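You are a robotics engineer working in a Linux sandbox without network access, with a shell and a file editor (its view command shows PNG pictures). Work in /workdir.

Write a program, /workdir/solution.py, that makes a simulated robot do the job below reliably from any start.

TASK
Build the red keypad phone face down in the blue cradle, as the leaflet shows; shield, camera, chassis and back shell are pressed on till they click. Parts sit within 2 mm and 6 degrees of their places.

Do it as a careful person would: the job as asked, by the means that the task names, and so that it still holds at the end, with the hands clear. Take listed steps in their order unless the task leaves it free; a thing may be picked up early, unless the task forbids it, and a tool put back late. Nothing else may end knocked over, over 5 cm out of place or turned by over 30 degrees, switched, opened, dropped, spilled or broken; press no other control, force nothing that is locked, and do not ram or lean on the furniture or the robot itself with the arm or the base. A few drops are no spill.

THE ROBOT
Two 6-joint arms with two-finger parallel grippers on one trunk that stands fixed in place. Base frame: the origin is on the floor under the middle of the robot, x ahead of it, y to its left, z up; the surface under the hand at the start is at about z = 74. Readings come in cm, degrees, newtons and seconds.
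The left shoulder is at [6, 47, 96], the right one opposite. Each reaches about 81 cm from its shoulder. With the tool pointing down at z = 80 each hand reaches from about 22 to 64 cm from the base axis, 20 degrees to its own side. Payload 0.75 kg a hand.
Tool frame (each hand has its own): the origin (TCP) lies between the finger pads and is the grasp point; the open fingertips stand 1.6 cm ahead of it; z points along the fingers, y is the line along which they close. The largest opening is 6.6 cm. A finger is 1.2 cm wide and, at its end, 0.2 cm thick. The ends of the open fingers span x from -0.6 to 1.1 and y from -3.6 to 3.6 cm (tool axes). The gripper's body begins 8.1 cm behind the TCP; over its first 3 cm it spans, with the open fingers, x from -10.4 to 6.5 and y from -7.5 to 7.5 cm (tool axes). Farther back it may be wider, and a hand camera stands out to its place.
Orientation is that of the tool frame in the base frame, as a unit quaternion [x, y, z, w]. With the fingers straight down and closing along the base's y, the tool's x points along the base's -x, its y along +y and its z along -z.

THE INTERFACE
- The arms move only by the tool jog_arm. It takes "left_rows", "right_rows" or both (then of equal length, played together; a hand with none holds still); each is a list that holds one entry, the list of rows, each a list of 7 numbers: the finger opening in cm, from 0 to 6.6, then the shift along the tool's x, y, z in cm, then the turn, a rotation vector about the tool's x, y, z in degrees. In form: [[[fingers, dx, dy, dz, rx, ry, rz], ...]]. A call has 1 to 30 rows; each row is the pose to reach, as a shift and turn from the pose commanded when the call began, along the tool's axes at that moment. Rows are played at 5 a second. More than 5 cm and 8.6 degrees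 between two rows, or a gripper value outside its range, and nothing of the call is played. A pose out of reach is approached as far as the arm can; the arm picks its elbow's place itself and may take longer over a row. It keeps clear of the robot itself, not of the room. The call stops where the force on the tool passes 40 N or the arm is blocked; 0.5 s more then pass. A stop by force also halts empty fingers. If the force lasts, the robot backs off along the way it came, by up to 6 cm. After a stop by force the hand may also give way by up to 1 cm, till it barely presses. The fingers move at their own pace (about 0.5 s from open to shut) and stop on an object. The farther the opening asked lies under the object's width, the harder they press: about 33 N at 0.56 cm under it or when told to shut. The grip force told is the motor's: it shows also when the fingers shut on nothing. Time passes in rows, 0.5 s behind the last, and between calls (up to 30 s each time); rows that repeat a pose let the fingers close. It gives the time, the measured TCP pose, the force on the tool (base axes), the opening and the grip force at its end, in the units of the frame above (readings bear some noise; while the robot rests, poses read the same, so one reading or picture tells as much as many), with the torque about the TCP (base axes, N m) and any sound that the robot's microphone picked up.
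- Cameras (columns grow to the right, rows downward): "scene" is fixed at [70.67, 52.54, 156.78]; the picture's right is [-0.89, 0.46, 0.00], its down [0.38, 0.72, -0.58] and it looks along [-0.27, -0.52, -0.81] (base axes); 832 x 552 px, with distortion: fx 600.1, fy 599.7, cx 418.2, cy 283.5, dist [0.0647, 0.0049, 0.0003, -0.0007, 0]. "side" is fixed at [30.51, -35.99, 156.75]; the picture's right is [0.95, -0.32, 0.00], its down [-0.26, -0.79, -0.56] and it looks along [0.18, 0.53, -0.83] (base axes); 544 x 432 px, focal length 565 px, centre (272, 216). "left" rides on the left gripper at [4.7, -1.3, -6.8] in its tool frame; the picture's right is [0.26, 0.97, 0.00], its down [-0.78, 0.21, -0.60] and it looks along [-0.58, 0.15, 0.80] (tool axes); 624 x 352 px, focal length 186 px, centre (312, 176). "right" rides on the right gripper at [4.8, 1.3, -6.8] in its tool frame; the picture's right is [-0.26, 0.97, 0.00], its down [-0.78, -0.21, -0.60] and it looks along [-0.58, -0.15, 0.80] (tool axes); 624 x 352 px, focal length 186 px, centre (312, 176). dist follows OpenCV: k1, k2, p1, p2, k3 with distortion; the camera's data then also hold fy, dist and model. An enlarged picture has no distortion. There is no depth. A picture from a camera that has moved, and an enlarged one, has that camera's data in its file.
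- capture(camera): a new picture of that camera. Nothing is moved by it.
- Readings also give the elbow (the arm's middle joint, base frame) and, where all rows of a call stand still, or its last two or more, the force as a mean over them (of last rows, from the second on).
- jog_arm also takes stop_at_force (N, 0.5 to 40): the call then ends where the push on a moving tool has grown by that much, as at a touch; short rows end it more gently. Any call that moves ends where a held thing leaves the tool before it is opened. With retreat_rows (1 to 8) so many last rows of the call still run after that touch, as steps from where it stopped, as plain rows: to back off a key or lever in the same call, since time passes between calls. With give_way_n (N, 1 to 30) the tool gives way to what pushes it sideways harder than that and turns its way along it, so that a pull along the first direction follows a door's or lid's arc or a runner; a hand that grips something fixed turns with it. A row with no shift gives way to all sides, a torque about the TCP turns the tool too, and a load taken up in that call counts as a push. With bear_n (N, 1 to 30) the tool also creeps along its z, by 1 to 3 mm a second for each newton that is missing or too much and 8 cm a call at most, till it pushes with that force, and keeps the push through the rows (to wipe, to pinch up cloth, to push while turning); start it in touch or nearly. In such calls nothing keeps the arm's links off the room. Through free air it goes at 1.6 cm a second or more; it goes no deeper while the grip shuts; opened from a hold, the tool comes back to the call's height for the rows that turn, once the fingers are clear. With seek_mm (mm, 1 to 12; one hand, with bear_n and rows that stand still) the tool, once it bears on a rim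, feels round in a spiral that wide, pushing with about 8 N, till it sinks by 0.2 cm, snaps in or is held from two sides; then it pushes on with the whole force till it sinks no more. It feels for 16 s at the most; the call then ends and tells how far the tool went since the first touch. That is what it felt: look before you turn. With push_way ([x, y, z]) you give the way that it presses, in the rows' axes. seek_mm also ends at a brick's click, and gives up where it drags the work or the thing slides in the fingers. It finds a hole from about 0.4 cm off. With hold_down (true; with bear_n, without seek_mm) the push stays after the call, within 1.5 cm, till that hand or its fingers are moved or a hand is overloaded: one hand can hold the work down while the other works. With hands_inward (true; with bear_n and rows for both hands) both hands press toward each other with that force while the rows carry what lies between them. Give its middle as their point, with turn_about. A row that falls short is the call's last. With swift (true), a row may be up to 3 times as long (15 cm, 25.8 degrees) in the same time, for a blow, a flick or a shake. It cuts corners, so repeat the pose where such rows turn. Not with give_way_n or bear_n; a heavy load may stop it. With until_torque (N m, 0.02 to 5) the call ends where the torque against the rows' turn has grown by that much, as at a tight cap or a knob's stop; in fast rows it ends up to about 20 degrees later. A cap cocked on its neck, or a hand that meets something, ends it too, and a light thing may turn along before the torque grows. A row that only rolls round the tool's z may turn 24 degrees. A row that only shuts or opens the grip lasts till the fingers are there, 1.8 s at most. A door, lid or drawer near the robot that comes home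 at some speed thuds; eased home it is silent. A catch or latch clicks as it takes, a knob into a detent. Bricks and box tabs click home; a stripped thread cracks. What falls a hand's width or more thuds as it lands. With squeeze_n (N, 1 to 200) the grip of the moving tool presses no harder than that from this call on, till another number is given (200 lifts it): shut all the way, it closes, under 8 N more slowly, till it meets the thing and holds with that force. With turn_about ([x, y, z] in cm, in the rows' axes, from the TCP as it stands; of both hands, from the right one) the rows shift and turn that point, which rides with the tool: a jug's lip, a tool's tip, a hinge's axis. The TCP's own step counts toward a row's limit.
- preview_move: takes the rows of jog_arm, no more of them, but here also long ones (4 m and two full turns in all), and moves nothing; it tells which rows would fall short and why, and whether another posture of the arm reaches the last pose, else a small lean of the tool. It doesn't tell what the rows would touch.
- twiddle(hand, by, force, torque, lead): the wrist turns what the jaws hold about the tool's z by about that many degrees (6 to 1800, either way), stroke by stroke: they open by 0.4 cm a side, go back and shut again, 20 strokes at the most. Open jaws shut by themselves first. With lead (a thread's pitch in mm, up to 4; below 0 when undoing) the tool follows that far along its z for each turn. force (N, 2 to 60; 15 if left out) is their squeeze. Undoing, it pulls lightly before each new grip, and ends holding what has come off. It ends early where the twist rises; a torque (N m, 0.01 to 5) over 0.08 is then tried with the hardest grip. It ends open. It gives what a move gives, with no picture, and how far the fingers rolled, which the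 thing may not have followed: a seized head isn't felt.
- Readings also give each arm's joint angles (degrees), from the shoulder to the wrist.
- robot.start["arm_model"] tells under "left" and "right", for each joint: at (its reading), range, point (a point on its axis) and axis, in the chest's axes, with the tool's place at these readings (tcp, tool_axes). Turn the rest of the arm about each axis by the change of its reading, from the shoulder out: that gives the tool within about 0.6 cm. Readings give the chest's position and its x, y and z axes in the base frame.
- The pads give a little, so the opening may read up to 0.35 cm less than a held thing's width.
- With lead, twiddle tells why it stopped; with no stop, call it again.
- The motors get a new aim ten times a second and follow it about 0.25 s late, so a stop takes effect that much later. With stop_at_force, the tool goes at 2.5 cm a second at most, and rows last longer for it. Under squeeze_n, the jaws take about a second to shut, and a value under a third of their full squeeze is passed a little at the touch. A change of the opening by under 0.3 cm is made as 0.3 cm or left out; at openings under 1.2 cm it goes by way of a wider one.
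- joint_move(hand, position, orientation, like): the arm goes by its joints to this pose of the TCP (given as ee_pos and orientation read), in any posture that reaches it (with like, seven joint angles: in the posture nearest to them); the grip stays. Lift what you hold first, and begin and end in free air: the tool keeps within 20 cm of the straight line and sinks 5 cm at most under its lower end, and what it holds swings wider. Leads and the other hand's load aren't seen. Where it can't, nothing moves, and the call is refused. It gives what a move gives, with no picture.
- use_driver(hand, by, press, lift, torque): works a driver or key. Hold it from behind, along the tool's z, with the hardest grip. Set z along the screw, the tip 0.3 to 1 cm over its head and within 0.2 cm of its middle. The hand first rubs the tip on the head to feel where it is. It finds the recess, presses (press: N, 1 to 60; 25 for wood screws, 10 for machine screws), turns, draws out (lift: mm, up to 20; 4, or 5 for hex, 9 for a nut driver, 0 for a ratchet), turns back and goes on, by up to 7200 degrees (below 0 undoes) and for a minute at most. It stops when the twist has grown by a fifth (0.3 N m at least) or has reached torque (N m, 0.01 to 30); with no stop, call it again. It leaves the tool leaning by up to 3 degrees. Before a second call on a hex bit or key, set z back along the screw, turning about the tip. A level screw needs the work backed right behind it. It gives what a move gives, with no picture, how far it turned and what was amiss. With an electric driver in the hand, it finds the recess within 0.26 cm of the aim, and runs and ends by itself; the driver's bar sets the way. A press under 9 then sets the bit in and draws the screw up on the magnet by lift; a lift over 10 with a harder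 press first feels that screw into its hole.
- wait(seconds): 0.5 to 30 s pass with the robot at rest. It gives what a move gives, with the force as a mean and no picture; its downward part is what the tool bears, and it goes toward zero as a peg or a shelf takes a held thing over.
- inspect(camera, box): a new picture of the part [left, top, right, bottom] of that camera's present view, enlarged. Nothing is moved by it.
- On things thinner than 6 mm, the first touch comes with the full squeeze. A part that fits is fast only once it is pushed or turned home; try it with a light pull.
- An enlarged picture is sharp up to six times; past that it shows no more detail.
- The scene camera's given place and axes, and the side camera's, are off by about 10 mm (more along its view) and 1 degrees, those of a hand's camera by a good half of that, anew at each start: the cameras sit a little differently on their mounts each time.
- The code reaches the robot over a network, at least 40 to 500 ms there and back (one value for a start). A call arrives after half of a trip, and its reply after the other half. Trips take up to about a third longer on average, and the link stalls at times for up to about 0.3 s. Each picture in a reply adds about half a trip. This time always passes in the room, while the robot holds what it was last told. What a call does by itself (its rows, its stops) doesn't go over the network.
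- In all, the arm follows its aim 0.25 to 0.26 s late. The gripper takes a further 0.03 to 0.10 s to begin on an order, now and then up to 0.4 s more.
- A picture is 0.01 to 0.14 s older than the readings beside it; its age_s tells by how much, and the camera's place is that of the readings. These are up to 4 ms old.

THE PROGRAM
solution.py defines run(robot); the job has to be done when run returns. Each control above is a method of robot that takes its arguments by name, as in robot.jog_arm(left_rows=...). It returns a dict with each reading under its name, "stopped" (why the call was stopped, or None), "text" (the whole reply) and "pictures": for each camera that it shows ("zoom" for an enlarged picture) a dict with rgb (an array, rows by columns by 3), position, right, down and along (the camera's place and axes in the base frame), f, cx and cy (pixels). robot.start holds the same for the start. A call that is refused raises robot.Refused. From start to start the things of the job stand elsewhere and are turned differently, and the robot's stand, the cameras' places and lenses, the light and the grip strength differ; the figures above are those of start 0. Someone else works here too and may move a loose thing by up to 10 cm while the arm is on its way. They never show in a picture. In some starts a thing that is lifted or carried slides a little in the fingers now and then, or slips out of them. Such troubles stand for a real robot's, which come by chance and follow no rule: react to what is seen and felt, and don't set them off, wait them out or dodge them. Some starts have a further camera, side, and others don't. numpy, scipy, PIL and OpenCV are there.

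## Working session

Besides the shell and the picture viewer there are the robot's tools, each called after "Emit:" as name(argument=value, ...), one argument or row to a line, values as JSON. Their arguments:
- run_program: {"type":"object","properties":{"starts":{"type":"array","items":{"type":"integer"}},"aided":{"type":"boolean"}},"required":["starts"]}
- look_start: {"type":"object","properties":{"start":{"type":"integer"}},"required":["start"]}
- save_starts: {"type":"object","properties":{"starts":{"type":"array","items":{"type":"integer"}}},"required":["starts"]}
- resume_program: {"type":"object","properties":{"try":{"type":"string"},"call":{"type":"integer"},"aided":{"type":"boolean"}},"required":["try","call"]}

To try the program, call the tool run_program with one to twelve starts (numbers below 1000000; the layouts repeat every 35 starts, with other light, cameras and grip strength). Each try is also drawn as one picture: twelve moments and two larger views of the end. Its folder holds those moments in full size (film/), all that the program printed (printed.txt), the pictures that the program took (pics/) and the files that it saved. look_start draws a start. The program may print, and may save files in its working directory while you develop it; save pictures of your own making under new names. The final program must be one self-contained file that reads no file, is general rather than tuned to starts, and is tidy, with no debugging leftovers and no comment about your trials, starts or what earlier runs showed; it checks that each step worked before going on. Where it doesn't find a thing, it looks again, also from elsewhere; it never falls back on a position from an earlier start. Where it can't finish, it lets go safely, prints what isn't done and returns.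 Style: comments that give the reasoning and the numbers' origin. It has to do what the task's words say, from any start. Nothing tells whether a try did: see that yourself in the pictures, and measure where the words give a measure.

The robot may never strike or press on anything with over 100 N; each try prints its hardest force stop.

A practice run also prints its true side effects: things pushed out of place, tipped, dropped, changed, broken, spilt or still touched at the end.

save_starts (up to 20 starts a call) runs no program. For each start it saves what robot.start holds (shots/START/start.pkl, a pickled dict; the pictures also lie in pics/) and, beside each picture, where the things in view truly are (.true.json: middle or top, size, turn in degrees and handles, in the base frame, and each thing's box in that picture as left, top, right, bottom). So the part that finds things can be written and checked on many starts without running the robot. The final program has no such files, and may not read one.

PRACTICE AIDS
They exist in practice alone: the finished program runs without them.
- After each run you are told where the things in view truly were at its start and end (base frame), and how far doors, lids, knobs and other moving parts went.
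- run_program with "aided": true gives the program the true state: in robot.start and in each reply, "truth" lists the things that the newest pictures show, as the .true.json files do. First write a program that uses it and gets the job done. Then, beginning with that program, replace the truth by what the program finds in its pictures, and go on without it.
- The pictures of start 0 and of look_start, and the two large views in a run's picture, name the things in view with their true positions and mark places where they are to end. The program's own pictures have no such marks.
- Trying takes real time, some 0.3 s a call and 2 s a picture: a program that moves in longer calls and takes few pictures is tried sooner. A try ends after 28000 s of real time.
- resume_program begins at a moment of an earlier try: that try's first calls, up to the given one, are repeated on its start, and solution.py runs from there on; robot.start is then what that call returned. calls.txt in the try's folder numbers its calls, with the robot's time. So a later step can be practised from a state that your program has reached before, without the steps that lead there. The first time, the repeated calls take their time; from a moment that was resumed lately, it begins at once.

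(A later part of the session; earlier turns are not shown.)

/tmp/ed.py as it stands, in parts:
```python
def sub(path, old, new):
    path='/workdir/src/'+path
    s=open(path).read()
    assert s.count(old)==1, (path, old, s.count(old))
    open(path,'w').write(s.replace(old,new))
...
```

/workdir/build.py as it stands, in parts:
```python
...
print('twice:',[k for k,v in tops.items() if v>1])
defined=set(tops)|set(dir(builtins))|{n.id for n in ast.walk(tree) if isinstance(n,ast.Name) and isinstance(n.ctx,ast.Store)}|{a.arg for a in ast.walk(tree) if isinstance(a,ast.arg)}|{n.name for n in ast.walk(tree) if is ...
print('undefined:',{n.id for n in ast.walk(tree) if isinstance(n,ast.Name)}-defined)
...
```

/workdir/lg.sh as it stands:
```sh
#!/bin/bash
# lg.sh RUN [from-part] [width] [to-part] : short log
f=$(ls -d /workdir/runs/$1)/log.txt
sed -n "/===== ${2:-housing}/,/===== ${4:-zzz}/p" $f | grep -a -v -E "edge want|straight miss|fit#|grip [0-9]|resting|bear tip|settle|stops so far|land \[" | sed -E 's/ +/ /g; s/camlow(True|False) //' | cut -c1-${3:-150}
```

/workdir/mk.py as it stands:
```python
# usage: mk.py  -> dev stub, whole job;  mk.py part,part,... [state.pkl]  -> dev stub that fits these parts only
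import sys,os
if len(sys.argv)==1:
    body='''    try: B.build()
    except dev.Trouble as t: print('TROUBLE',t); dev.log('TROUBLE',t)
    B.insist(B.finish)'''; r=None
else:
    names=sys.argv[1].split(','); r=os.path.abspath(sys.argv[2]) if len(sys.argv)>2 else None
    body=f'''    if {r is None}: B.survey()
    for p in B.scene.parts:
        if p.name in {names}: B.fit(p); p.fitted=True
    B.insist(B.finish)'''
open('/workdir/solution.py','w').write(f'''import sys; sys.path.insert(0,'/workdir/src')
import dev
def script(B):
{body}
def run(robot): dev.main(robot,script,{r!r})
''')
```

Emit:
resume_program(
  try="045_start2808",
  call=659,
)

```text
start 2808: the program ran to its end; ended at 1026 s after 216 calls; force stops 0; side effects: none; picture: runs/048_start2808/film.png
truly, at the start (base frame, cm): front housing middle [53.0, 17.0, 75.6], turned -90.0 degrees; display module middle [40.5, 33.8, 75.3], turned -90.0 degrees; rubber keypad middle [40.5, 17.0, 75.4], turned -90.0 degrees; earpiece capsule middle [42.5, 27.2, 74.6], turned -96.0 degrees; blue microphone middle [40.1, -12.6, 74.6], turned -79.0 degrees; green main board middle [53.0, -3.0, 75.3], turned -90.0 degrees; brass buzzer motor middle [44.9, -4.7, 74.6], turned -75.0 degrees; round loudspeaker middle [52.8, 33.9, 75.0], turned -92.0 degrees; white torch lamp middle [39.5, 25.5, 74.7], turned -82.0 degrees; yellow battery middle [40.5, -17.2, 75.4], turned -90.0 degrees; processor shield middle [41.5, -6.1, 75.0], turned -91.0 degrees; camera module middle [50.4, -20.3, 75.1], turned -87.0 degrees; grey chassis middle [53.0, 26.0, 75.7], turned -90.0 degrees; red back shell middle [53.0, -12.0, 75.5], turned -90.0 degrees; stage clip middle [40.3, -31.0, 75.8], turned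 -90.0 degrees; microscope column middle [57.0, -29.8, 83.3], turned -90.0 degrees
truly, at the end (base frame, cm): front housing middle [46.5, 7.0, 75.9], turned -90.0 degrees; rubber keypad middle [43.6, 7.0, 75.7], turned -90.0 degrees; blue microphone middle [40.8, 7.0, 75.8], turned -90.0 degrees; green main board middle [46.5, 7.0, 76.2], turned -90.0 degrees; brass buzzer motor middle [44.9, -4.7, 74.6], turned -75.0 degrees; round loudspeaker middle [52.8, 33.9, 75.0], turned -92.0 degrees; white torch lamp middle [39.5, 25.5, 74.7], turned -82.0 degrees; yellow battery middle [40.5, -17.2, 75.4], turned -90.0 degrees; processor shield middle [43.7, 7.0, 76.3], turned 90.0 degrees; grey chassis middle [53.0, 26.0, 75.7], turned -90.0 degrees; red back shell middle [53.0, -12.0, 75.5], turned -90.0 degrees; stage clip middle [40.3, -36.5, 75.8], turned -90.0 degrees; stage plate middle [40.5, -45.0, 74.9], turned -90.0 degrees; stage clip middle [40.3, -31.0, 75.8], turned -90.0 degrees; height spacer middle [49.2, -47.2, 76.5], turned -90.0 degrees; teal back cover middle [43.8, 60.5, 76.3], turned -90.0 degrees
calls 215 t 1026 real 496 cpu 56 stops [] fitted 7
```

```bash
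cd /workdir && ./lg.sh 048_start2808 shield 170; head -20 src/a_geometry.py; sed -n 1287p /tmp/chk.py
```

```text
[60 824] ===== shield
[60 824] hunt shield
[63 828] ORIENT shield (1.11 5.81 0.31 h84.2 t14.6) -> (1.10 5.72 0.66 h86.2 t165.0)
[63 828] find shield True (1.10 5.72 0.66 h86.2 t165.0)
[63 828] PICK shield (1.10 5.72 0.66 h86.2 t165.0) left lean32 room23.4 tip [-0.3 0. 0.04] z-0.34 w2.60
[80 855] picked True True gap 2.56 vs plan [-0.1 0.05 -0.16 1. -3.35 -0.83]
[80 855] PUT shield (-2.95 21.96 1.31 h19.0 t84.4) False room18.4
[83 861] aim [ 0.02 -0.03 2.94 -0.43 -0.27 0.69] raised 0.0
[86 864] aim [ 0.09 -0.09 1.21 -0.62 0.25 0.43] raised -0.0
[97 877] put done False False (-2.89 21.98 1.39 h18.9 t84.5) off [ 0.06 0.03 0.08 -0.57 -0.05 0.43]
[97 877] hunt shield
[101 882] find shield False (-2.89 21.98 1.39 h18.9 t84.5)
[104 886] find shield False (-2.89 21.98 1.39 h18.9 t84.5)
[107 889] ORIENT shield (-2.60 22.15 1.30 h-162.6 t90.0) -> (-2.94 22.04 1.30 h17.4 t90.1)
[107 889] find shield True (-2.94 22.04 1.30 h17.4 t90.1)
[107 889] PICK shield (-2.94 22.04 1.30 h17.4 t90.1) left lean40 room15.7 tip [-0.11 0. -0.03] z-0.43 w2.60
[113 898] refind shield [-0.12 -0.04 0.15 -2.38 10.51 -0.05]
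[113 898] picked False True gap 3.65
[113 898] hunt shield
[118 900] find shield False (-3.06 22.00 1.44 h18.4 t100.3)
[121 906] find shield True (-2.95 22.02 1.30 h17.5 t90.1)
[121 906] PICK shield (-2.95 22.02 1.30 h17.5 t90.1) left lean40 room16.9 tip [-0.13 0. -0.02] z-0.40 w2.60
[136 927] picked True True gap 2.56 vs plan [ 0.01 0.04 -0.04 -0.5 -0.68 -0.92]
[136 927] PUT shield (-0.75 25.75 0.74 h86.4 t20.7) False room27.4
[139 933] aim [-0.05 -0.11 2.89 -0.42 0.07 0.25] raised 0.0
[142 935] aim [-0.02 -0.13 1.22 -0.32 0.25 0.3 ] raised 0.0
[151 947] put done False False (-0.69 25.71 0.73 h86.7 t21.4) off [ 0.06 -0.04 -0.01 -0.65 -0.46 0.47]
[151 947] hunt shield
[154 949] find shield True (-0.67 25.80 0.40 h86.5 t0.0)
[154 949] PICK shield (-0.67 25.80 0.40 h86.5 t0.0) left lean4 room34.0 tip [0. 0.04 0.17] z0.14 w1.80
[172 970] picked True True gap 1.75 vs plan [-0. 0.04 0.06 -0.66 0.28 -0.3 ]
[172 970] PUT shield (-2.83 -0.09 2.11 h0.2 t0.1) True room12.9
[175 976] aim [-0.06 -0.08 3.05 0.31 0.29 -0.01] raised 0.0
[178 978] aim [-0.2 0.15 0.76 0.27 0.46 0.09] raised 0.0
[183 982] aim [ 0.02 -0.03 0.67 0.45 0.62 0.1 ] raised -0.0
[200 1000] put done True True (-2.80 -0.08 2.11 h0.1 t0.3) off [-0.02 -0.04 0. -0.15 -0.05 0.08]
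[200 1000] PRESS shield
[208 1014] TEXT heard: snap
[214 1019] pressed [1, 0] off [-0. 0. -0. 0.07 0.07 0.2 ]
from contextlib import suppress
from functools import cached_property

import cv2
import numpy as np
from scipy.spatial import ConvexHull
from scipy.spatial.transform import Rotation

# ---------------------------------------------------------------- geometry
# Lengths are in cm and angles in degrees. Poses are 4 x 4 matrices; most helpers also take stacks of them.

UP = np.array([0.0, 0.0, 1.0])
DICE = np.random.default_rng(0)


class Trouble(Exception):
    """A step can't be done; the text says why."""


class Stopped(Exception):
                # A part that leans a little looks much like one of the flat poses found so far; a large one always does.
```

```bash
cd /workdir && ./py - <<'EOF'
from ed import *
sub('f_scene.py',"# A part that leans a little looks much like one of the flat poses found so far; a large one always does.","# A part that leans a little looks much like one of the flat poses found so far; large ones always do.")
EOF
sed -i "s/{'np','cv2','suppress',/{'np','cv2','suppress','cached_property',/" build.py; python3 build.py /tmp/chk.py; python3 mk.py; cat src/ed.py
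```

```text
twice: []
undefined: set()
2236 lines; too long: []
def sub(path, old, new):
    path='/workdir/src/'+path
    s=open(path).read()
    assert s.count(old)==1, (path, old, s.count(old))
    open(path,'w').write(s.replace(old,new))
def between(path, a, b, new):
    path='/workdir/src/'+path
    s=open(path).read(); i=s.index(a); j=s.index(b,i) if b else len(s)
    open(path,'w').write(s[:i]+new+s[j:])
```

Emit:
run_program(
  starts=[2107,9139],
)

```text
start 2107: the program ran to its end; ended at 1433 s after 1076 calls; force stops 0; side effects: none; picture: runs/049_start2107/film.png
truly, at the start (base frame, cm): front housing middle [58.0, 12.0, 75.6], turned -90.0 degrees; display module middle [45.5, 28.8, 75.3], turned -90.0 degrees; rubber keypad middle [45.5, 12.0, 75.4], turned -90.0 degrees; earpiece capsule middle [49.3, 18.4, 74.6], turned -64.0 degrees; blue microphone middle [44.9, -17.9, 74.6], turned -103.0 degrees; green main board middle [58.0, -8.0, 75.3], turned -90.0 degrees; brass buzzer motor middle [43.9, -8.3, 74.6], turned -92.0 degrees; round loudspeaker middle [57.6, 27.5, 74.7], turned -74.0 degrees; white torch lamp middle [45.5, 18.0, 75.4], turned -90.0 degrees; yellow battery middle [44.7, -22.2, 75.4], turned -95.0 degrees; processor shield middle [48.4, -14.8, 74.6], turned -99.0 degrees; camera module middle [52.0, -24.0, 74.9], turned -75.0 degrees; grey chassis middle [58.0, 21.0, 75.7], turned -90.0 degrees; red back shell middle [58.0, -17.0, 75.5], turned -90.0 degrees; stage clip middle [45.3, -36.0, 75.8], turned -90.0 degrees
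truly, at the end (base frame, cm): front housing middle [51.5, 2.0, 75.9], turned -90.0 degrees; display module middle [53.5, 2.0, 75.8], turned -90.0 degrees; rubber keypad middle [48.6, 2.0, 75.7], turned -90.0 degrees; earpiece capsule middle [56.8, 2.1, 75.8], turned -90.0 degrees; green main board middle [51.5, 2.0, 76.2], turned -90.0 degrees; round loudspeaker middle [47.2, 2.0, 77.0], turned -54.0 degrees; white torch lamp middle [56.2, 3.6, 77.0], turned -170.0 degrees; yellow battery middle [51.9, 2.0, 77.0], turned -90.0 degrees; processor shield middle [48.7, 2.0, 76.3], turned 90.0 degrees; camera module middle [56.3, 2.0, 76.6], turned -89.0 degrees; grey chassis middle [51.5, 2.0, 76.3], turned -90.0 degrees; red back shell middle [51.5, 2.0, 77.1], turned -90.0 degrees; stage clip middle [45.3, -41.5, 75.8], turned -90.0 degrees; stage clip middle [45.3, -36.0, 75.8], turned -90.0 degrees; stage plate middle [45.5, -50.0, 74.9], turned -90.0 degrees; teal back cover middle [48.8, 55.5, 76.3], turned -90.0 degrees
survey: ok
calls 1076 t 1433 real 2547 cpu 142 stops [] fitted 14

start 9139: the program ran to its end; ended at 1512 s after 944 calls; force stops 0; side effects: none; picture: runs/049_start9139/film.png
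truly, at the start (base frame, cm): front housing middle [53.0, 22.0, 75.6], turned -90.0 degrees; display module middle [40.5, 38.8, 75.3], turned -90.0 degrees; rubber keypad middle [40.5, 22.0, 75.4], turned -90.0 degrees; earpiece capsule middle [44.5, 34.2, 74.6], turned -94.0 degrees; blue microphone middle [46.8, -12.2, 74.6], turned -100.0 degrees; green main board middle [52.8, 1.9, 75.3], turned -90.0 degrees; brass buzzer motor middle [41.6, 5.0, 74.6], turned -87.0 degrees; round loudspeaker middle [56.4, 38.8, 74.7], turned -72.0 degrees; white torch lamp middle [40.9, 31.7, 74.7], turned -97.0 degrees; yellow battery middle [40.5, -12.2, 75.4], turned -90.0 degrees; processor shield middle [43.3, -0.4, 74.6], turned -113.0 degrees; camera module middle [51.9, -12.3, 74.9], turned -71.0 degrees; grey chassis middle [53.0, 31.0, 75.7], turned -90.0 degrees; red back shell middle [53.0, -7.0, 75.5], turned -90.0 degrees; stage clip middle [40.3, -26.0, 75.8], turned -90.0 degrees; teal back cover middle [43.8, 65.5, 76.3], turned -90.0 degrees
truly, at the end (base frame, cm): front housing middle [46.5, 12.0, 75.9], turned -90.0 degrees; display module middle [48.6, 12.0, 75.8], turned -90.0 degrees; rubber keypad middle [43.7, 12.0, 75.7], turned -90.0 degrees; green main board middle [46.6, 12.0, 76.2], turned -91.0 degrees; round loudspeaker middle [42.3, 12.0, 77.0], turned 26.0 degrees; yellow battery middle [47.0, 12.0, 77.0], turned -90.0 degrees; grey chassis middle [46.5, 12.0, 76.3], turned -90.0 degrees; red back shell middle [46.5, 12.0, 77.1], turned -90.0 degrees; stage plate middle [40.5, -40.0, 74.9], turned -90.0 degrees; stage clip middle [40.3, -31.5, 75.8], turned -90.0 degrees; stage clip middle [40.3, -26.0, 75.8], turned -90.0 degrees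; height spacer middle [49.2, -42.2, 76.5], turned -90.0 degrees; microscope base middle [48.5, -56.0, 76.5], turned -90.0 degrees; teal back cover middle [43.8, 65.5, 76.3], turned -90.0 degrees; smartphone frame middle [43.8, 65.5, 76.0], turned -90.0 degrees; microscope column middle [57.0, -24.8, 83.3], turned -90.0 degrees
survey: ['loudspeaker True d[-1.66 -3.24 -0.04] yaw0 tilt0/0']
calls 944 t 1512 real 2473 cpu 145 stops [] fitted 14
```

```bash
cd /workdir && python3 src/brief.py '049*'; grep -a -E "=====|confirm|REFIT|PICK|PUT|TEXT|hunt" runs/049_start2107/log.txt | sed -E 's/ +/ /g; s/camlow(True|False) //' | cut -c1-170 | tail -50
```

```text
049_start2107 1075 housi@83:PlxPlS displ@142:PldhPlS board@379:PrS^ shiel@449:PrOCxhPrdhPrS!c camer@563:PrdhPlS^^!c buzze@698:PrS^^^ shell@993:[unconfirmed][REFIT] louds@999:hPrS!c
049_start9139 943 micro@251:Prd^hPlxhPlS camer@466:PrdhPlSh!c lamp@717:PlS^ shell@815:Prdh[unconfirmed][REFIT] louds@869:hPlS!c
[391 480] confirmed True None housing:0.70[-0.04 0.01 0.04] display:0.83[ 0.03 0.02 -0.02] keypad:0.86[ 0.01 0.01 -0.02] earpiece:0.49[ 0.02 -0.01 0. ] microphone:0.78[-0
[391 480] PICK board (6.52 -10.02 1.12 h-0.2 t0.1) right lean40 room11.6 tip [0.12 0. 0.48] z0.16 w1.82
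[407 505] PUT board (-0.02 0.01 2.04 h0.3 t0.1) True room2.7
[449 553] ===== shield
[449 553] PICK shield (-3.05 -16.76 0.38 h-9.7 t0.3) right lean28 room20.4 tip [0. 0.87 0.32] z0.09 w1.80
[453 566] hunt shield
[459 573] PICK shield (-4.21 -9.01 0.40 h170.3 t0.1) right lean4 room11.5 tip [-0.04 0. 0.17] z0.14 w2.60
[482 608] PUT shield (-1.05 -13.47 0.47 h-116.0 t2.7) False room16.2
[498 637] hunt shield
[501 639] PICK shield (-1.06 -13.53 0.40 h-115.6 t0.6) right lean24 room16.7 tip [-0. -0.16 0.28] z0.08 w1.80
[518 666] PUT shield (-2.85 -0.07 2.13 h0.0 t0.2) True room6.0
[557 727] TEXT heard: snap
[563 733] ===== camera
[563 733] PICK camera (0.56 -26.10 0.41 h15.1 t0.1) right lean4 room11.8 tip [ 0.04 -0. 0.36] z0.32 w1.20
[583 767] PUT camera (-2.53 -10.13 0.44 h-59.3 t3.6) False room7.1
[597 787] hunt camera
[600 789] PICK camera (-2.51 -10.24 0.40 h-59.1 t0.1) left lean36 room6.1 tip [ 0.09 -0. 0.38] z0.09 w1.20
[619 821] PUT camera (4.71 -0.02 2.19 h-0.2 t5.0) True room4.9
[692 919] TEXT heard: snap
[698 925] ===== buzzer
[698 925] PICK buzzer (-7.56 -10.31 0.44 h-0.2 t0.6) right lean12 room20.2 tip [ 0.05 -0.02 0.2 ] z0.11 w1.20
[717 959] PUT buzzer (-4.66 -1.32 2.09 h59.7 t0.3) True room6.0
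[775 1018] ===== chassis
[775 1018] confirm
[781 1021] confirmed True None board:0.80[ 0.06 0. -0. ] buzzer:0.82[0.02 0. 0.01]
[781 1021] PICK chassis (6.49 19.01 1.10 h0.1 t0.1) left lean24 room20.0 tip [-0.61 0. 0.32] z0.13 w5.40
[800 1056] PUT chassis (0.03 -0.01 1.80 h-0.4 t0.1) True room8.6
[839 1115] TEXT heard: snap
[845 1121] ===== loudspeaker
[845 1121] PICK loudspeaker (6.13 25.62 0.40 h0.2 t0.1) left lean12 room17.8 tip [-0.09 0.07 0.24] z0.14 w2.01
[864 1143] PUT loudspeaker (-4.27 0.01 2.72 h19.6 t0.1) True room11.6
[895 1186] ===== lamp
[895 1186] PICK lamp (-6.02 16.05 1.11 h0.1 t0.3) left lean28 room21.7 tip [0.07 0.11 0.41] z0.18 w1.20
[910 1205] PUT lamp (4.67 1.62 2.72 h-79.9 t0.1) True room11.7
[939 1242] ===== battery
[939 1242] PICK battery (-6.83 -24.30 1.11 h-4.9 t0.2) right lean36 room14.3 tip [-2.01 0. 0.36] z0.07 w3.60
[959 1276] PUT battery (0.38 -0.01 2.72 h0.0 t0.2) True room5.2
[993 1313] ===== shell
[993 1313] confirm
[999 1316] confirmed False loudspeaker chassis:0.83[-0.05 -0.03 -0. ] loudspeaker:0.68[ 0.12 -0.03 0.16] lamp:0.84[-0.01 -0.01 0.02] battery:0.78[-0. -0.01 0.01]
[999 1316] REFIT loudspeaker True [ 0.12 -0.03 0.16 -4.77 -11.64 0. ]
[999 1316] ===== loudspeaker
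[999 1316] hunt loudspeaker
[1002 1322] confirm
[1008 1327] confirmed True None lamp:0.84[-0.02 -0.02 0.01] battery:0.79[-0.01 -0.01 0. ]
[1008 1327] PICK shell (6.52 -19.04 1.07 h0.3 t0.3) right lean36 room13.5 tip [-2.08 0. 0.27] z-0.01 w5.40
[1025 1351] PUT shell (-0.02 -0.04 2.70 h0.1 t0.1) True room6.5
[1065 1416] TEXT heard: snap
[1071 1422] confirm
[1075 1425] confirmed True None shell:0.71[ 0.02 0.05 -0. ]
```

```bash
cd /workdir && cat src/g_plan.py
```

```text
from f_scene import *

# ---------------------------------------------------------------- planning
# Each choice gets a cost: about 1 for a mild drawback, infinite where it can't be done.

DOWN = spin(1, 180)  # the tool pointing down and closing along y
SPARE = 0.36  # the least opening beyond a part's width: the gripper makes no change under 0.3 cm
TIP_CORNERS = np.array([[-0.19, 0, 1.6], [0.82, 0, 1.6]])
TURN = 40  # the cost of each quarter turn that a part lacks to be upright, as each takes one more handling


def above(T, height):
    return shift(0, 0, height) @ T


def leaning(way, pitch):
    """The tool with its closing line level, turned to a heading and with its tips swung that way."""
    return spin(2, way) @ spin(1, -np.asarray(pitch)) @ DOWN


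def grip_width(part, grasps):
    return np.ptp(grasps[..., :3, 1] @ (part.hull if part.small else part.body.corners).T, axis=-1)


def is_square(part, grasps):
    """Whether the fingers close on two opposite sides of the part."""
    line = np.abs(grasps[..., :3, 1])
    return (line[..., 2] < 0.12) & ((line[..., :2].min(-1) < 0.12) | (part.period == 0))


def grasps_for(part, at, rough=False):
    """Tool poses in the part's frame that pinch it as it lies at a pose, and how poor each hold is. A proper hold is
    square to two of its sides. A rough one closes in any level direction, to get the part out of a corner."""
    pad = lattice(np.arange(-0.4, 1, 0.06), [0], np.arange(0.03, 0.6, 0.06))
    pad = pad[(pad[:, 0] > -0.19 - 0.36 * pad[:, 2]) & (pad[:, 0] < 0.82 + 0.2 * pad[:, 2])] * [1, 1, -1] + [0, 0, 1.6]
    ways = spin(2, np.arange(0, 360, 90 if part.period and not rough else 20))
    grasps, costs = [np.zeros((0, 4, 4))], [np.zeros(0)]
    for way in pose(at[:3, :3].T) @ ways if rough else ways:
        corners, up = carry(inverse(way), part.hull if rough and part.small else part.body.corners), (at @ way)[2, :3]
        if np.ptp(corners[:, 1]) > OPEN - 0.8 or abs(up[1]) > 0.65:
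            continue
        # The flat stretch of the side that a finger meets, and its outline as seen along the closing line, with up up.
        side = corners if rough else corners[corners[:, 1] > corners[:, 1].max() - 0.05]
        level = spin(1, np.degrees(np.arctan2(up[0], up[2])))
        outline = carry(inverse(level), side)
        low, high = outline.min(0), outline.max(0)
        half = max((high[0] - low[0]) / 2 - 0.3, 0.15)
        deepest = high[2] - carry(inverse(level), corners)[:, 2].min()
        bites = [bite for bite in (0.17, 0.22, 0.28, 0.35, 0.45, 0.6, 0.8, 1.1) if bite < deepest + 0.05]
        pitch, bite, along = lattice(np.arange(-44, 53, 4), bites, np.linspace(-half, half, 2 * int(half / 0.9) + 3)).T
        tools = leaning(0, pitch)
        tools[:, 2, 3] = high[2] - bite - carry(tools, TIP_CORNERS)[..., 2].min(1)
        pads = carry(tools, pad)
        low_enough = pads[..., 2] < high[2]
        tools[:, 0, 3] = (low[0] + high[0]) / 2 + along - np.sum(pads[..., 0] * low_enough, 1) / low_enough.sum(1)
        middle = (corners.min(0) + corners.max(0)) / 2
        tools = shift(0, middle[1], 0) @ level @ tools
        pads = carry(tools, pad)[..., ::2]
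        touch = np.all((pads > side.min(0)[::2]) & (pads < side.max(0)[::2]), -1)
        area = touch.sum(1) * 0.06 ** 2
        lever = np.sum((pads[..., 0] - middle[0]) * touch, 1) / np.maximum(touch.sum(1), 1)
        aside = touch @ (pad[:, 0] - TIP[0]) / np.maximum(touch.sum(1), 1)
        # A long part that is held by its end droops, and drags its far end over what it is set on.
        cost = (lever / min(4, part.size[0] / 1.5)) ** 2 + (lever / 3.8) ** 6
        cost += 1.5 * np.log(0.2 / np.clip(area, 1e-3, 0.2))
        cost += np.minimum((aside / 0.17) ** 2, 3 + np.abs(aside) / 0.17) + (up[1] / 0.3) ** 2
        grasps.append((way @ tools)[area > 0.03])
        costs.append(cost[area > 0.03])
    return np.concatenate(grasps), np.concatenate(costs)


def some_of(costs, count):
    """Indices of a varied choice among the possible ones, cheap ones more often."""
    order = np.argsort(costs + 1.5 * DICE.gumbel(size=len(costs)))[:count]
    return order[np.isfinite(costs[order])]


class Planner:
    """Weighs the ways to handle one part among the things that lie around it."""

    def __init__(self, scene, part):
        self.scene, self.part = scene, part
        things = scene.things(part)
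        self.tight, self.roomy, self.wide = (Relief(things, margin) for margin in (0.05, 0.25, 1.2))
        self.bare, self.graze, self.sequels = Relief([scene.bench]), -0.03, {}

    def posture(self, arm, tools, least=1.2):
        """Cost of the arm's posture and of the camera's slant; the gripper's body must be clear.
        With the arm nearly straight, fine moves scatter three times as much in height as with a bent one."""
        room = np.minimum(arm.room(tools), arm.room(above(tools, 3)))
        slant = angle(tools[..., :3, :3] @ (TIP - arm.mount[:3, 3]), -UP)
        costs = (np.maximum(10 - room, 0) / 6) ** 2 + 0.7 * np.maximum(5.5 - room, 0) ** 2
        costs += (slant / 50) ** 2 + ((180 - tilt(tools)) / 60) ** 2
        costs = np.where((room > least) & (tilt(tools) > 126), costs, np.inf)
        able = np.isfinite(costs)
        if able.any():
            clear = -self.wide.depth(tools[able], BODY_POINTS)
            costs[able] += np.where(clear > 0.3, (np.maximum(1.8 - clear, 0) / 1.2) ** 2, np.inf)
        return costs

    def overlap(self, relief, tools, widths, spare=SPARE):
        """How much too low the fingers are for closing or opening at these poses."""
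        depths, widths = np.zeros(len(tools)), np.round(widths, 1)
        for width in np.unique(widths):
            depths[widths == width] = relief.depth(tools[widths == width], finger_points(width, width + spare))
        return depths

    def spare(self, relief, tool, width, spares, clear):
        """The first of some openings beyond a width with which the fingers stay so many cm clear of a relief."""
        return next((spare for spare in spares if self.overlap(relief, tool[None], [width], spare) < -clear), SPARE)

    def handling(self, arm, places, grasps, fall, least=1.2):
        """Cost of picking the part up at poses or, where it may be let fall by so many cm, of putting it down there."""
        tools = places @ grasps
        costs = self.posture(arm, tools, least)
        able = np.isfinite(costs)
        tools, widths = tools[able], np.broadcast_to(grip_width(self.part, grasps), able.shape)[able]
        low = self.overlap(self.tight, tools, widths)
        if fall:
            costs[able] += np.where(low < fall, (np.maximum(low + 0.03, 0) / (0.36 * fall)) ** 2, np.inf)
        else:
            cramped = self.overlap(self.roomy, tools, widths) > 0
            costs[able] += np.where(low < self.graze, cramped + (np.clip(low + 0.1, 0, 0.3) / 0.08) ** 2, np.inf)
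        return costs

    def seating(self, arm, grasps, least=1.2):
        """For each grasp: the cost of setting the part in its place, and the best way to offer it.
        The fingers may stop on a pocket's wall, as long as the part has reached the wall's sloping rim by then."""
        offers, costs = self.part.offers()
        costs = costs[:, None] + self.handling(arm, self.part.goal() @ offers[:, None], grasps, 0.25, least)
        return np.where(is_square(self.part, grasps), costs.min(0), np.inf), offers[costs.argmin(0)]

    def spots(self, count):
        """Free places on the mats and the empty stands where the part would lie flat and firmly."""
        part, tries = self.part, 1500
        places = shift(DICE.uniform(-9, 11, tries), DICE.uniform(7, 26, tries) * DICE.choice(SIDES, tries), 0)
        places = places @ spin(2, DICE.uniform(-180, 180, tries))
        batches = [self.bare.rest(part, some, 0.03) for some in np.split(places, 10)]
        places, margin, _ = map(np.concatenate, zip(*batches))
        places = places[(margin > 0.2 * part.size[:2].min()) & (np.abs(places[:, 2, 3] - (MAT + STAND) / 2) < 0.36)]
        if part.small:
            # A small part may topple as it is let go, so the ground must be level all round.
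            ground = self.bare.at(carry(places, np.c_[circle(0, 0, 1.2 + part.size[0]), np.zeros(20)]))
            places = places[np.ptp(ground, axis=1) < 0.01]
        return places[(self.wide if part.small else self.roomy).depth(places, part.hull * 1.05) < 0.03][:count]

    def turnings(self, grasps):
        """For each of some leans of the hand and each grasp: how the part would be held over level ground,
        the quarter turns that it would still lack to be upright once let go, and the cost."""
        part, pitches = self.part, np.arange(-44, 53, 2)[:, None]
        attitudes = leaning(0, pitches) @ pose(np.swapaxes(grasps[:, :3, :3], 1, 2))
        up, slope = attitudes[..., 2, :3], tilt(attitudes)
        # It stays on its side while its middle is over that side; 7 degrees are kept in hand for the jolt.
        across = np.ptp(unit(up * [1, 1, 0] + [1e-6, 0, 0]) @ part.hull.T, axis=-1)
        reach = np.degrees(np.arctan(np.ptp(part.solids[0].corners[:, 2]) / across))
        lacking = sum(0.5 + 0.5 * np.tanh((slope + 7 - limit) / 6) for limit in (90 - reach, 90 + reach))
        askew = np.abs(slope - 90 * np.round(lacking))
        tips = np.einsum("pgi,gki->pgk", up, carry(grasps, TIP_CORNERS)).min(-1)
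        fall = np.maximum((up @ part.hull.T).min(-1) - tips, 0)
        costs = TURN * lacking + (askew * max(1.5, part.size[0]) / 30) ** 2 + (fall / 0.3) ** 2
        return attitudes, np.round(lacking), costs + ((pitches - 4) / 37) ** 6

    def grounded(self, attitudes):
        """The part in these attitudes, with its middle over the origin and its lowest point on the ground."""
        middles, lowest = carry(attitudes, self.part.middle), carry(attitudes, self.part.hull)[..., 2].min(-1)
        return shift(-middles[..., 0], -middles[..., 1], -lowest) @ attitudes

    def onward(self, arms, places):
        """The least cost of the next handling, if the part rests at these poses with one and the same face up."""
        face = tuple(np.round(places[0, 2, :3], 1) + 0)
        if face not in self.sequels:
            grasps, holds = grasps_for(self.part, places[0])
            if face[2] < 0.9 and len(grasps):
                holds = holds + self.turnings(grasps)[2].min(0)
            self.sequels[face] = []
            for arm in arms:
                few = some_of(holds, 6000 // len(self.part.offers()[0]))
                costs = holds[few] + (self.seating(arm, grasps[few])[0] if face[2] > 0.9 else 0)
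                chosen = some_of(costs, 60)
                self.sequels[face].append((arm, grasps[few][chosen], costs[chosen]))
        costs = [np.min(costs + self.handling(arm, places[:, None], grasps, 0), 1, initial=np.inf)
                 for arm, grasps, costs in self.sequels[face]]
        return np.minimum(np.min(costs, 0), TURN * (1.75 - face[2]))

    def detour(self, arms, choices):
        """The best way to lay the part down for a fresh hold, for a part that is askew or out of one arm's reach.
        choices holds (arm, grasps, costs); the answer is (cost, arm, grasp, place)."""
        options = [(arm, grasps, costs, *self.turnings(grasps)) for arm, grasps, costs in choices]
        best = (np.inf, None, None, None)
        for attempt in range(6):
            spots = self.spots(80)
            for arm, grasps, costs, attitudes, lacking, turning in options * (len(spots) > 0):
                # Later rounds also try cheaper turns, which may be the only ones that the arm can make.
                few = some_of((costs + turning).ravel() / 3 ** (attempt // 2), 70)
                lean, hold = np.unravel_index(few, turning.shape)
                held = attitudes[lean, hold]
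                places = spots[:, None] @ self.grounded(spin(2, -heading(held)) @ held)
                totals = costs[hold] + turning[lean, hold] + self.handling(arm, places, grasps[hold], 0.7)
                chosen, totals = totals.argmin(1), totals.min(1)
                places, turns = places[np.arange(len(spots)), chosen], lacking[lean, hold][chosen, None]
                # The face that will come to lie on top, and the pose once the part has tipped there.
                faces = np.where(turns == 1, unit(places[:, 2, :3] * [1, 1, 0]), (1 - turns) * UP)
                normals = np.einsum("nij,nj->ni", places[:, :3, :3], faces)
                tipped = pose(turn(unit(np.cross(normals, UP)) * angle(normals, UP)[:, None]) @ places[:, :3, :3])
                rests = pose(place=spots[:, :3, 3]) @ self.grounded(tipped)
                hopeful = totals < min(best[0], totals.min() + 12)
                for face in np.unique(np.round(faces[hopeful], 1), axis=0):
                    alike = np.flatnonzero(hopeful & (length(faces - face) < 0.1))
                    sums = totals[alike] + self.onward(arms, rests[alike])
                    if sums.min() < best[0]:
                        k = alike[sums.argmin()]
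                        best = (sums.min(), arm, grasps[hold[chosen[k]]], places[k])
            if attempt and best[0] < min((costs + turning).min() for _, _, costs, _, _, turning in options) + 20:
                break
        return best

    def first_hold(self, arms, tried, bearable):
        """The arm and the grasp with which to pick the part up. tried holds those of earlier attempts;
        a direct way to the part's place is taken if its cost is bearable. For a part that lies hemmed in,
        rough holds are weighed as well, and at last those where a finger grazes something."""
        part, offers, easiest = self.part, [], np.inf
        for rough, self.graze in ((False, -0.03), (True, -0.03), (False, 0.3), (True, 0.3)):
            grasps, holds = grasps_for(part, part.pose, rough)
            choices = []
            for arm in arms:
                # A rough hold swings the part round as the fingers close, which is the worse the longer it is.
                costs = holds + rough * (9 + part.size[0]) + self.handling(arm, part.pose, grasps, 0)
                for off in [difference(grasps, grasp) for user, grasp in tried if user is arm]:
                    costs += 4 * np.exp(-length(off[:, :3]) - length(off[:, 3:]) / 20)
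                able = some_of(costs, 3000)
                if len(able):
                    choices.append((arm, grasps[able], costs[able]))
                    easiest = min(easiest, costs.min())
                if len(able) and not rough:
                    few = some_of(costs, 6000 // len(part.offers()[0]))
                    totals = costs[few] + self.seating(arm, grasps[few])[0]
                    offers.append((totals.min(), arm, grasps[few][totals.argmin()]))
            if choices and not any(offer[0] < bearable for offer in offers):
                offers.append(self.detour(arms, choices)[:3])
            offers = [offer for offer in offers if np.isfinite(offer[0])]
            if offers and easiest < 14:
                break
        if not offers:
            raise Trouble(f"no hand can take hold of the {part.name} where it lies")
        return min(offers, key=lambda offer: offer[0])[1:]

    def push(self, arms, point):
        """The arm and the tool pose for pressing on a point with the lowest edge of the shut fingertips."""
        way, pitch = lattice(np.arange(0, 360, 10), np.arange(-40, 41, 4)).T
        edges = TIP_CORNERS.mean(0) + np.clip(pitch / 8, -1, 1)[:, None] * np.diff(TIP_CORNERS, axis=0) / 2
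        tools = pose(place=point) @ leaning(way, pitch) @ pose(place=-edges)
        cramped = self.roomy.depth(tools, finger_points(0)) > -0.1
        costs = np.array([self.posture(arm, tools) + (pitch / 20) ** 2 + 5 * cramped for arm in arms])
        which, best = np.unravel_index(costs.argmin(), costs.shape)
        if not np.isfinite(costs[which, best]):
            raise Trouble(f"no hand can press on the {self.part.name}")
        return arms[which], tools[best], edges[best]

    def viewpoint(self, arm, point, distance, whim):
        """A tool pose from which a point shows clear of the fingers, nearly from above; and its cost."""
        aim = carry(arm.mount, distance * unit([0, -0.35, 1]))
        way, pitch = lattice(np.arange(0, 360, 15), np.arange(-40, 41, 10)).T
        tools = pose(place=point) @ leaning(way, pitch) @ pose(place=-aim)
        slant = angle(tools[:, :3, :3] @ (aim - arm.mount[:3, 3]), -UP)
        clear = self.wide.depth(tools, np.vstack([BODY_POINTS, finger_points(OPEN)[::5]])) < -3
        effort = length(arm.joints_for(tools) - arm.joints) / 100
        costs = ((slant - 18) / 15) ** 2 + effort + whim * DICE.random(len(tools))
        costs = np.where(clear & (arm.room(tools) > 5), costs, np.inf)
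        return costs.min(), tools[costs.argmin()]
```

```bash
cd /workdir && for f in runs/0{32,36,37,41,44,49}_start*/log.txt; do grep -a -n "STOPPED" $f | while IFS=: read n rest; do p=$(head -$n $f | grep -a -E "PICK|PUT|PRESS" | tail -1 | sed -E 's/ +/ /g' | cut -c1-60); echo "$(dirname $f | cut -d/ -f2) | $p | $(echo $rest | cut -c1-90)"; done; done | head -50
```

```text
032_start21 | [960 1590] PICK battery (-6.00 -24.24 1.14 h0.3 t0.2) right  | [976 1626] STOPPED stopped in row 5 (right hand): the held thing left the tool; the comman
032_start33 | [667 905] PRESS camera | [682 929] STOPPED stopped in row 5 (left hand): the force on the tool passed its limit at 
032_start33 | [1634 2580] PUT buzzer (-7.99 -10.47 0.40 h8.3 t0.1) False r | [1635 2587] STOPPED stopped in row 6 (right hand): the held thing left the tool; the comma
032_start6 | [514 684] PUT shield (-2.88 -0.05 2.14 h0.0 t0.1) True room3 | [521 693] STOPPED stopped in row 1 (right hand): the held thing left the tool; the command
032_start6 | [528 701] PICK shield (-2.71 0.25 2.14 h0.4 t0.3) left lean8 | [545 732] STOPPED stopped in row 1 (left hand): the held thing left the tool; the commande
036_start40 | [546 556] PUT board (-4.34 -10.51 1.29 h26.7 t1.8) False roo | [547 560] STOPPED stopped in row 8 (right hand): the held thing left the tool; the command
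036_start50 | [139 207] PUT display (1.97 0.02 1.55 h0.2 t0.1) True room10 | [154 229] STOPPED stopped in row 1 (left hand): the held thing left the tool; the commande
036_start50 | [221 308] PICK earpiece (-3.01 19.93 0.42 h-2.1 t0.2) left l | [241 338] STOPPED stopped in row 1 (left hand): the held thing left the tool; the commande
036_start55 | [269 357] PUT display (1.20 9.53 1.32 h63.0 t5.4) False room | [270 362] STOPPED stopped in row 12 (left hand): the held thing left the tool; the command
036_start55 | [277 370] PICK display (5.45 12.63 0.96 h-8.9 t13.4) left le | [290 388] STOPPED stopped in row 5 (left hand): the held thing left the tool; the commande
036_start55 | [313 420] PUT display (-8.56 17.59 0.50 h63.4 t2.4) False ro | [317 429] STOPPED stopped in row 6 (left hand): the held thing left the tool; the commande
036_start55 | [478 609] PICK keypad (-6.02 10.00 1.10 h0.0 t0.1) left lean | [493 639] STOPPED stopped in row 6 (left hand): the held thing left the tool; the commande
036_start55 | [800 1001] PUT board (0.04 -0.04 2.05 h-0.0 t0.4) True room5 | [833 1035] STOPPED stopped in row 1 (right hand): the held thing left the tool; the comman
036_start57 | [956 1185] PUT battery (0.48 -0.04 2.71 h-0.5 t0.2) True roo | [1074 1322] STOPPED stopped in row 3 (right hand): the force on the tool passed its limit 
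036_start59 | [219 282] PUT keypad (-2.89 -0.03 1.43 h0.1 t0.3) True room1 | [302 365] STOPPED stopped in row 3 (left hand): the held thing left the tool; the commande
036_start62 | [510 748] PUT camera (4.73 -0.06 2.20 h-0.1 t5.1) True room3 | [538 794] STOPPED stopped in row 2 (right hand): the force on the tool passed its limit at
037_start42 | [132 157] PICK display (-6.04 26.86 1.11 h-0.0 t0.1) left le | [149 177] STOPPED stopped in row 5 (left hand): the held thing left the tool; the commande
037_start73 | [572 709] PUT earpiece (5.21 0.05 1.60 h0.0 t0.3) True room3 | [574 720] STOPPED stopped in row 13 (right hand): the held thing left the tool; the comman
041_start100 | [868 1155] PUT loudspeaker (-4.24 0.06 2.75 h-60.5 t0.3) Tru | [869 1158] STOPPED stopped in row 7 (left hand): the held thing left the tool; the command
041_start108 | [1276 1883] PUT lamp (4.64 1.61 2.70 h0.3 t0.1) True room8.1 | [1287 1911] STOPPED stopped in row 3 (right hand): the held thing left the tool; the comma
041_start44 | [524 769] PUT shield (-2.85 -0.01 2.10 h-0.0 t0.2) True room | [526 783] STOPPED stopped in row 23 (right hand): the held thing left the tool; the comman
041_start61 | [372 452] PICK microphone (-2.65 -19.71 0.41 h-2.8 t0.2) rig | [391 487] STOPPED stopped in row 5 (right hand): the held thing left the tool; the command
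041_start66 | [557 676] PICK buzzer (-6.88 -9.34 0.45 h1.7 t0.4) right lea | [573 705] STOPPED stopped in row 5 (right hand): the held thing left the tool; the command
041_start90 | [728 818] PUT microphone (-5.57 0.00 1.59 h-0.0 t0.2) True r | [729 822] STOPPED stopped in row 8 (right hand): the held thing left the tool; the command
041_start97 | [597 963] PUT buzzer (-4.76 -1.33 2.13 h-0.1 t0.0) True room | [618 990] STOPPED stopped in row 1 (left hand): the held thing left the tool; the commande
044_start115 | [582 730] PICK buzzer (-1.96 -20.28 0.40 h1.1 t0.1) right le | [596 753] STOPPED stopped in row 1 (right hand): the held thing left the tool; the command
044_start119 | [598 778] PICK buzzer (-3.15 -12.06 0.42 h-0.0 t0.7) right l | [613 810] STOPPED stopped in row 5 (right hand): the held thing left the tool; the command
044_start119 | [795 1066] PICK lamp (-5.92 15.44 0.86 h-179.2 t53.8) left l | [810 1086] STOPPED stopped in row 4 (left hand): the held thing left the tool; the command
044_start140 | [318 417] PUT keypad (-2.95 0.03 1.45 h-0.3 t0.5) True room2 | [322 424] STOPPED stopped in row 6 (left hand): the held thing left the tool; the commande
044_start140 | [329 432] PICK earpiece (-2.27 15.21 0.42 h6.4 t0.3) left le | [347 464] STOPPED stopped in row 5 (left hand): the held thing left the tool; the commande
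044_start143 | [434 568] PUT microphone (-5.61 -0.07 1.63 h0.2 t4.7) True r | [435 572] STOPPED stopped in row 9 (right hand): the held thing left the tool; the command
044_start143 | [464 610] PUT microphone (-5.61 -0.06 1.60 h-0.0 t5.0) True  | [465 614] STOPPED stopped in row 14 (right hand): the held thing left the tool; the comman
```

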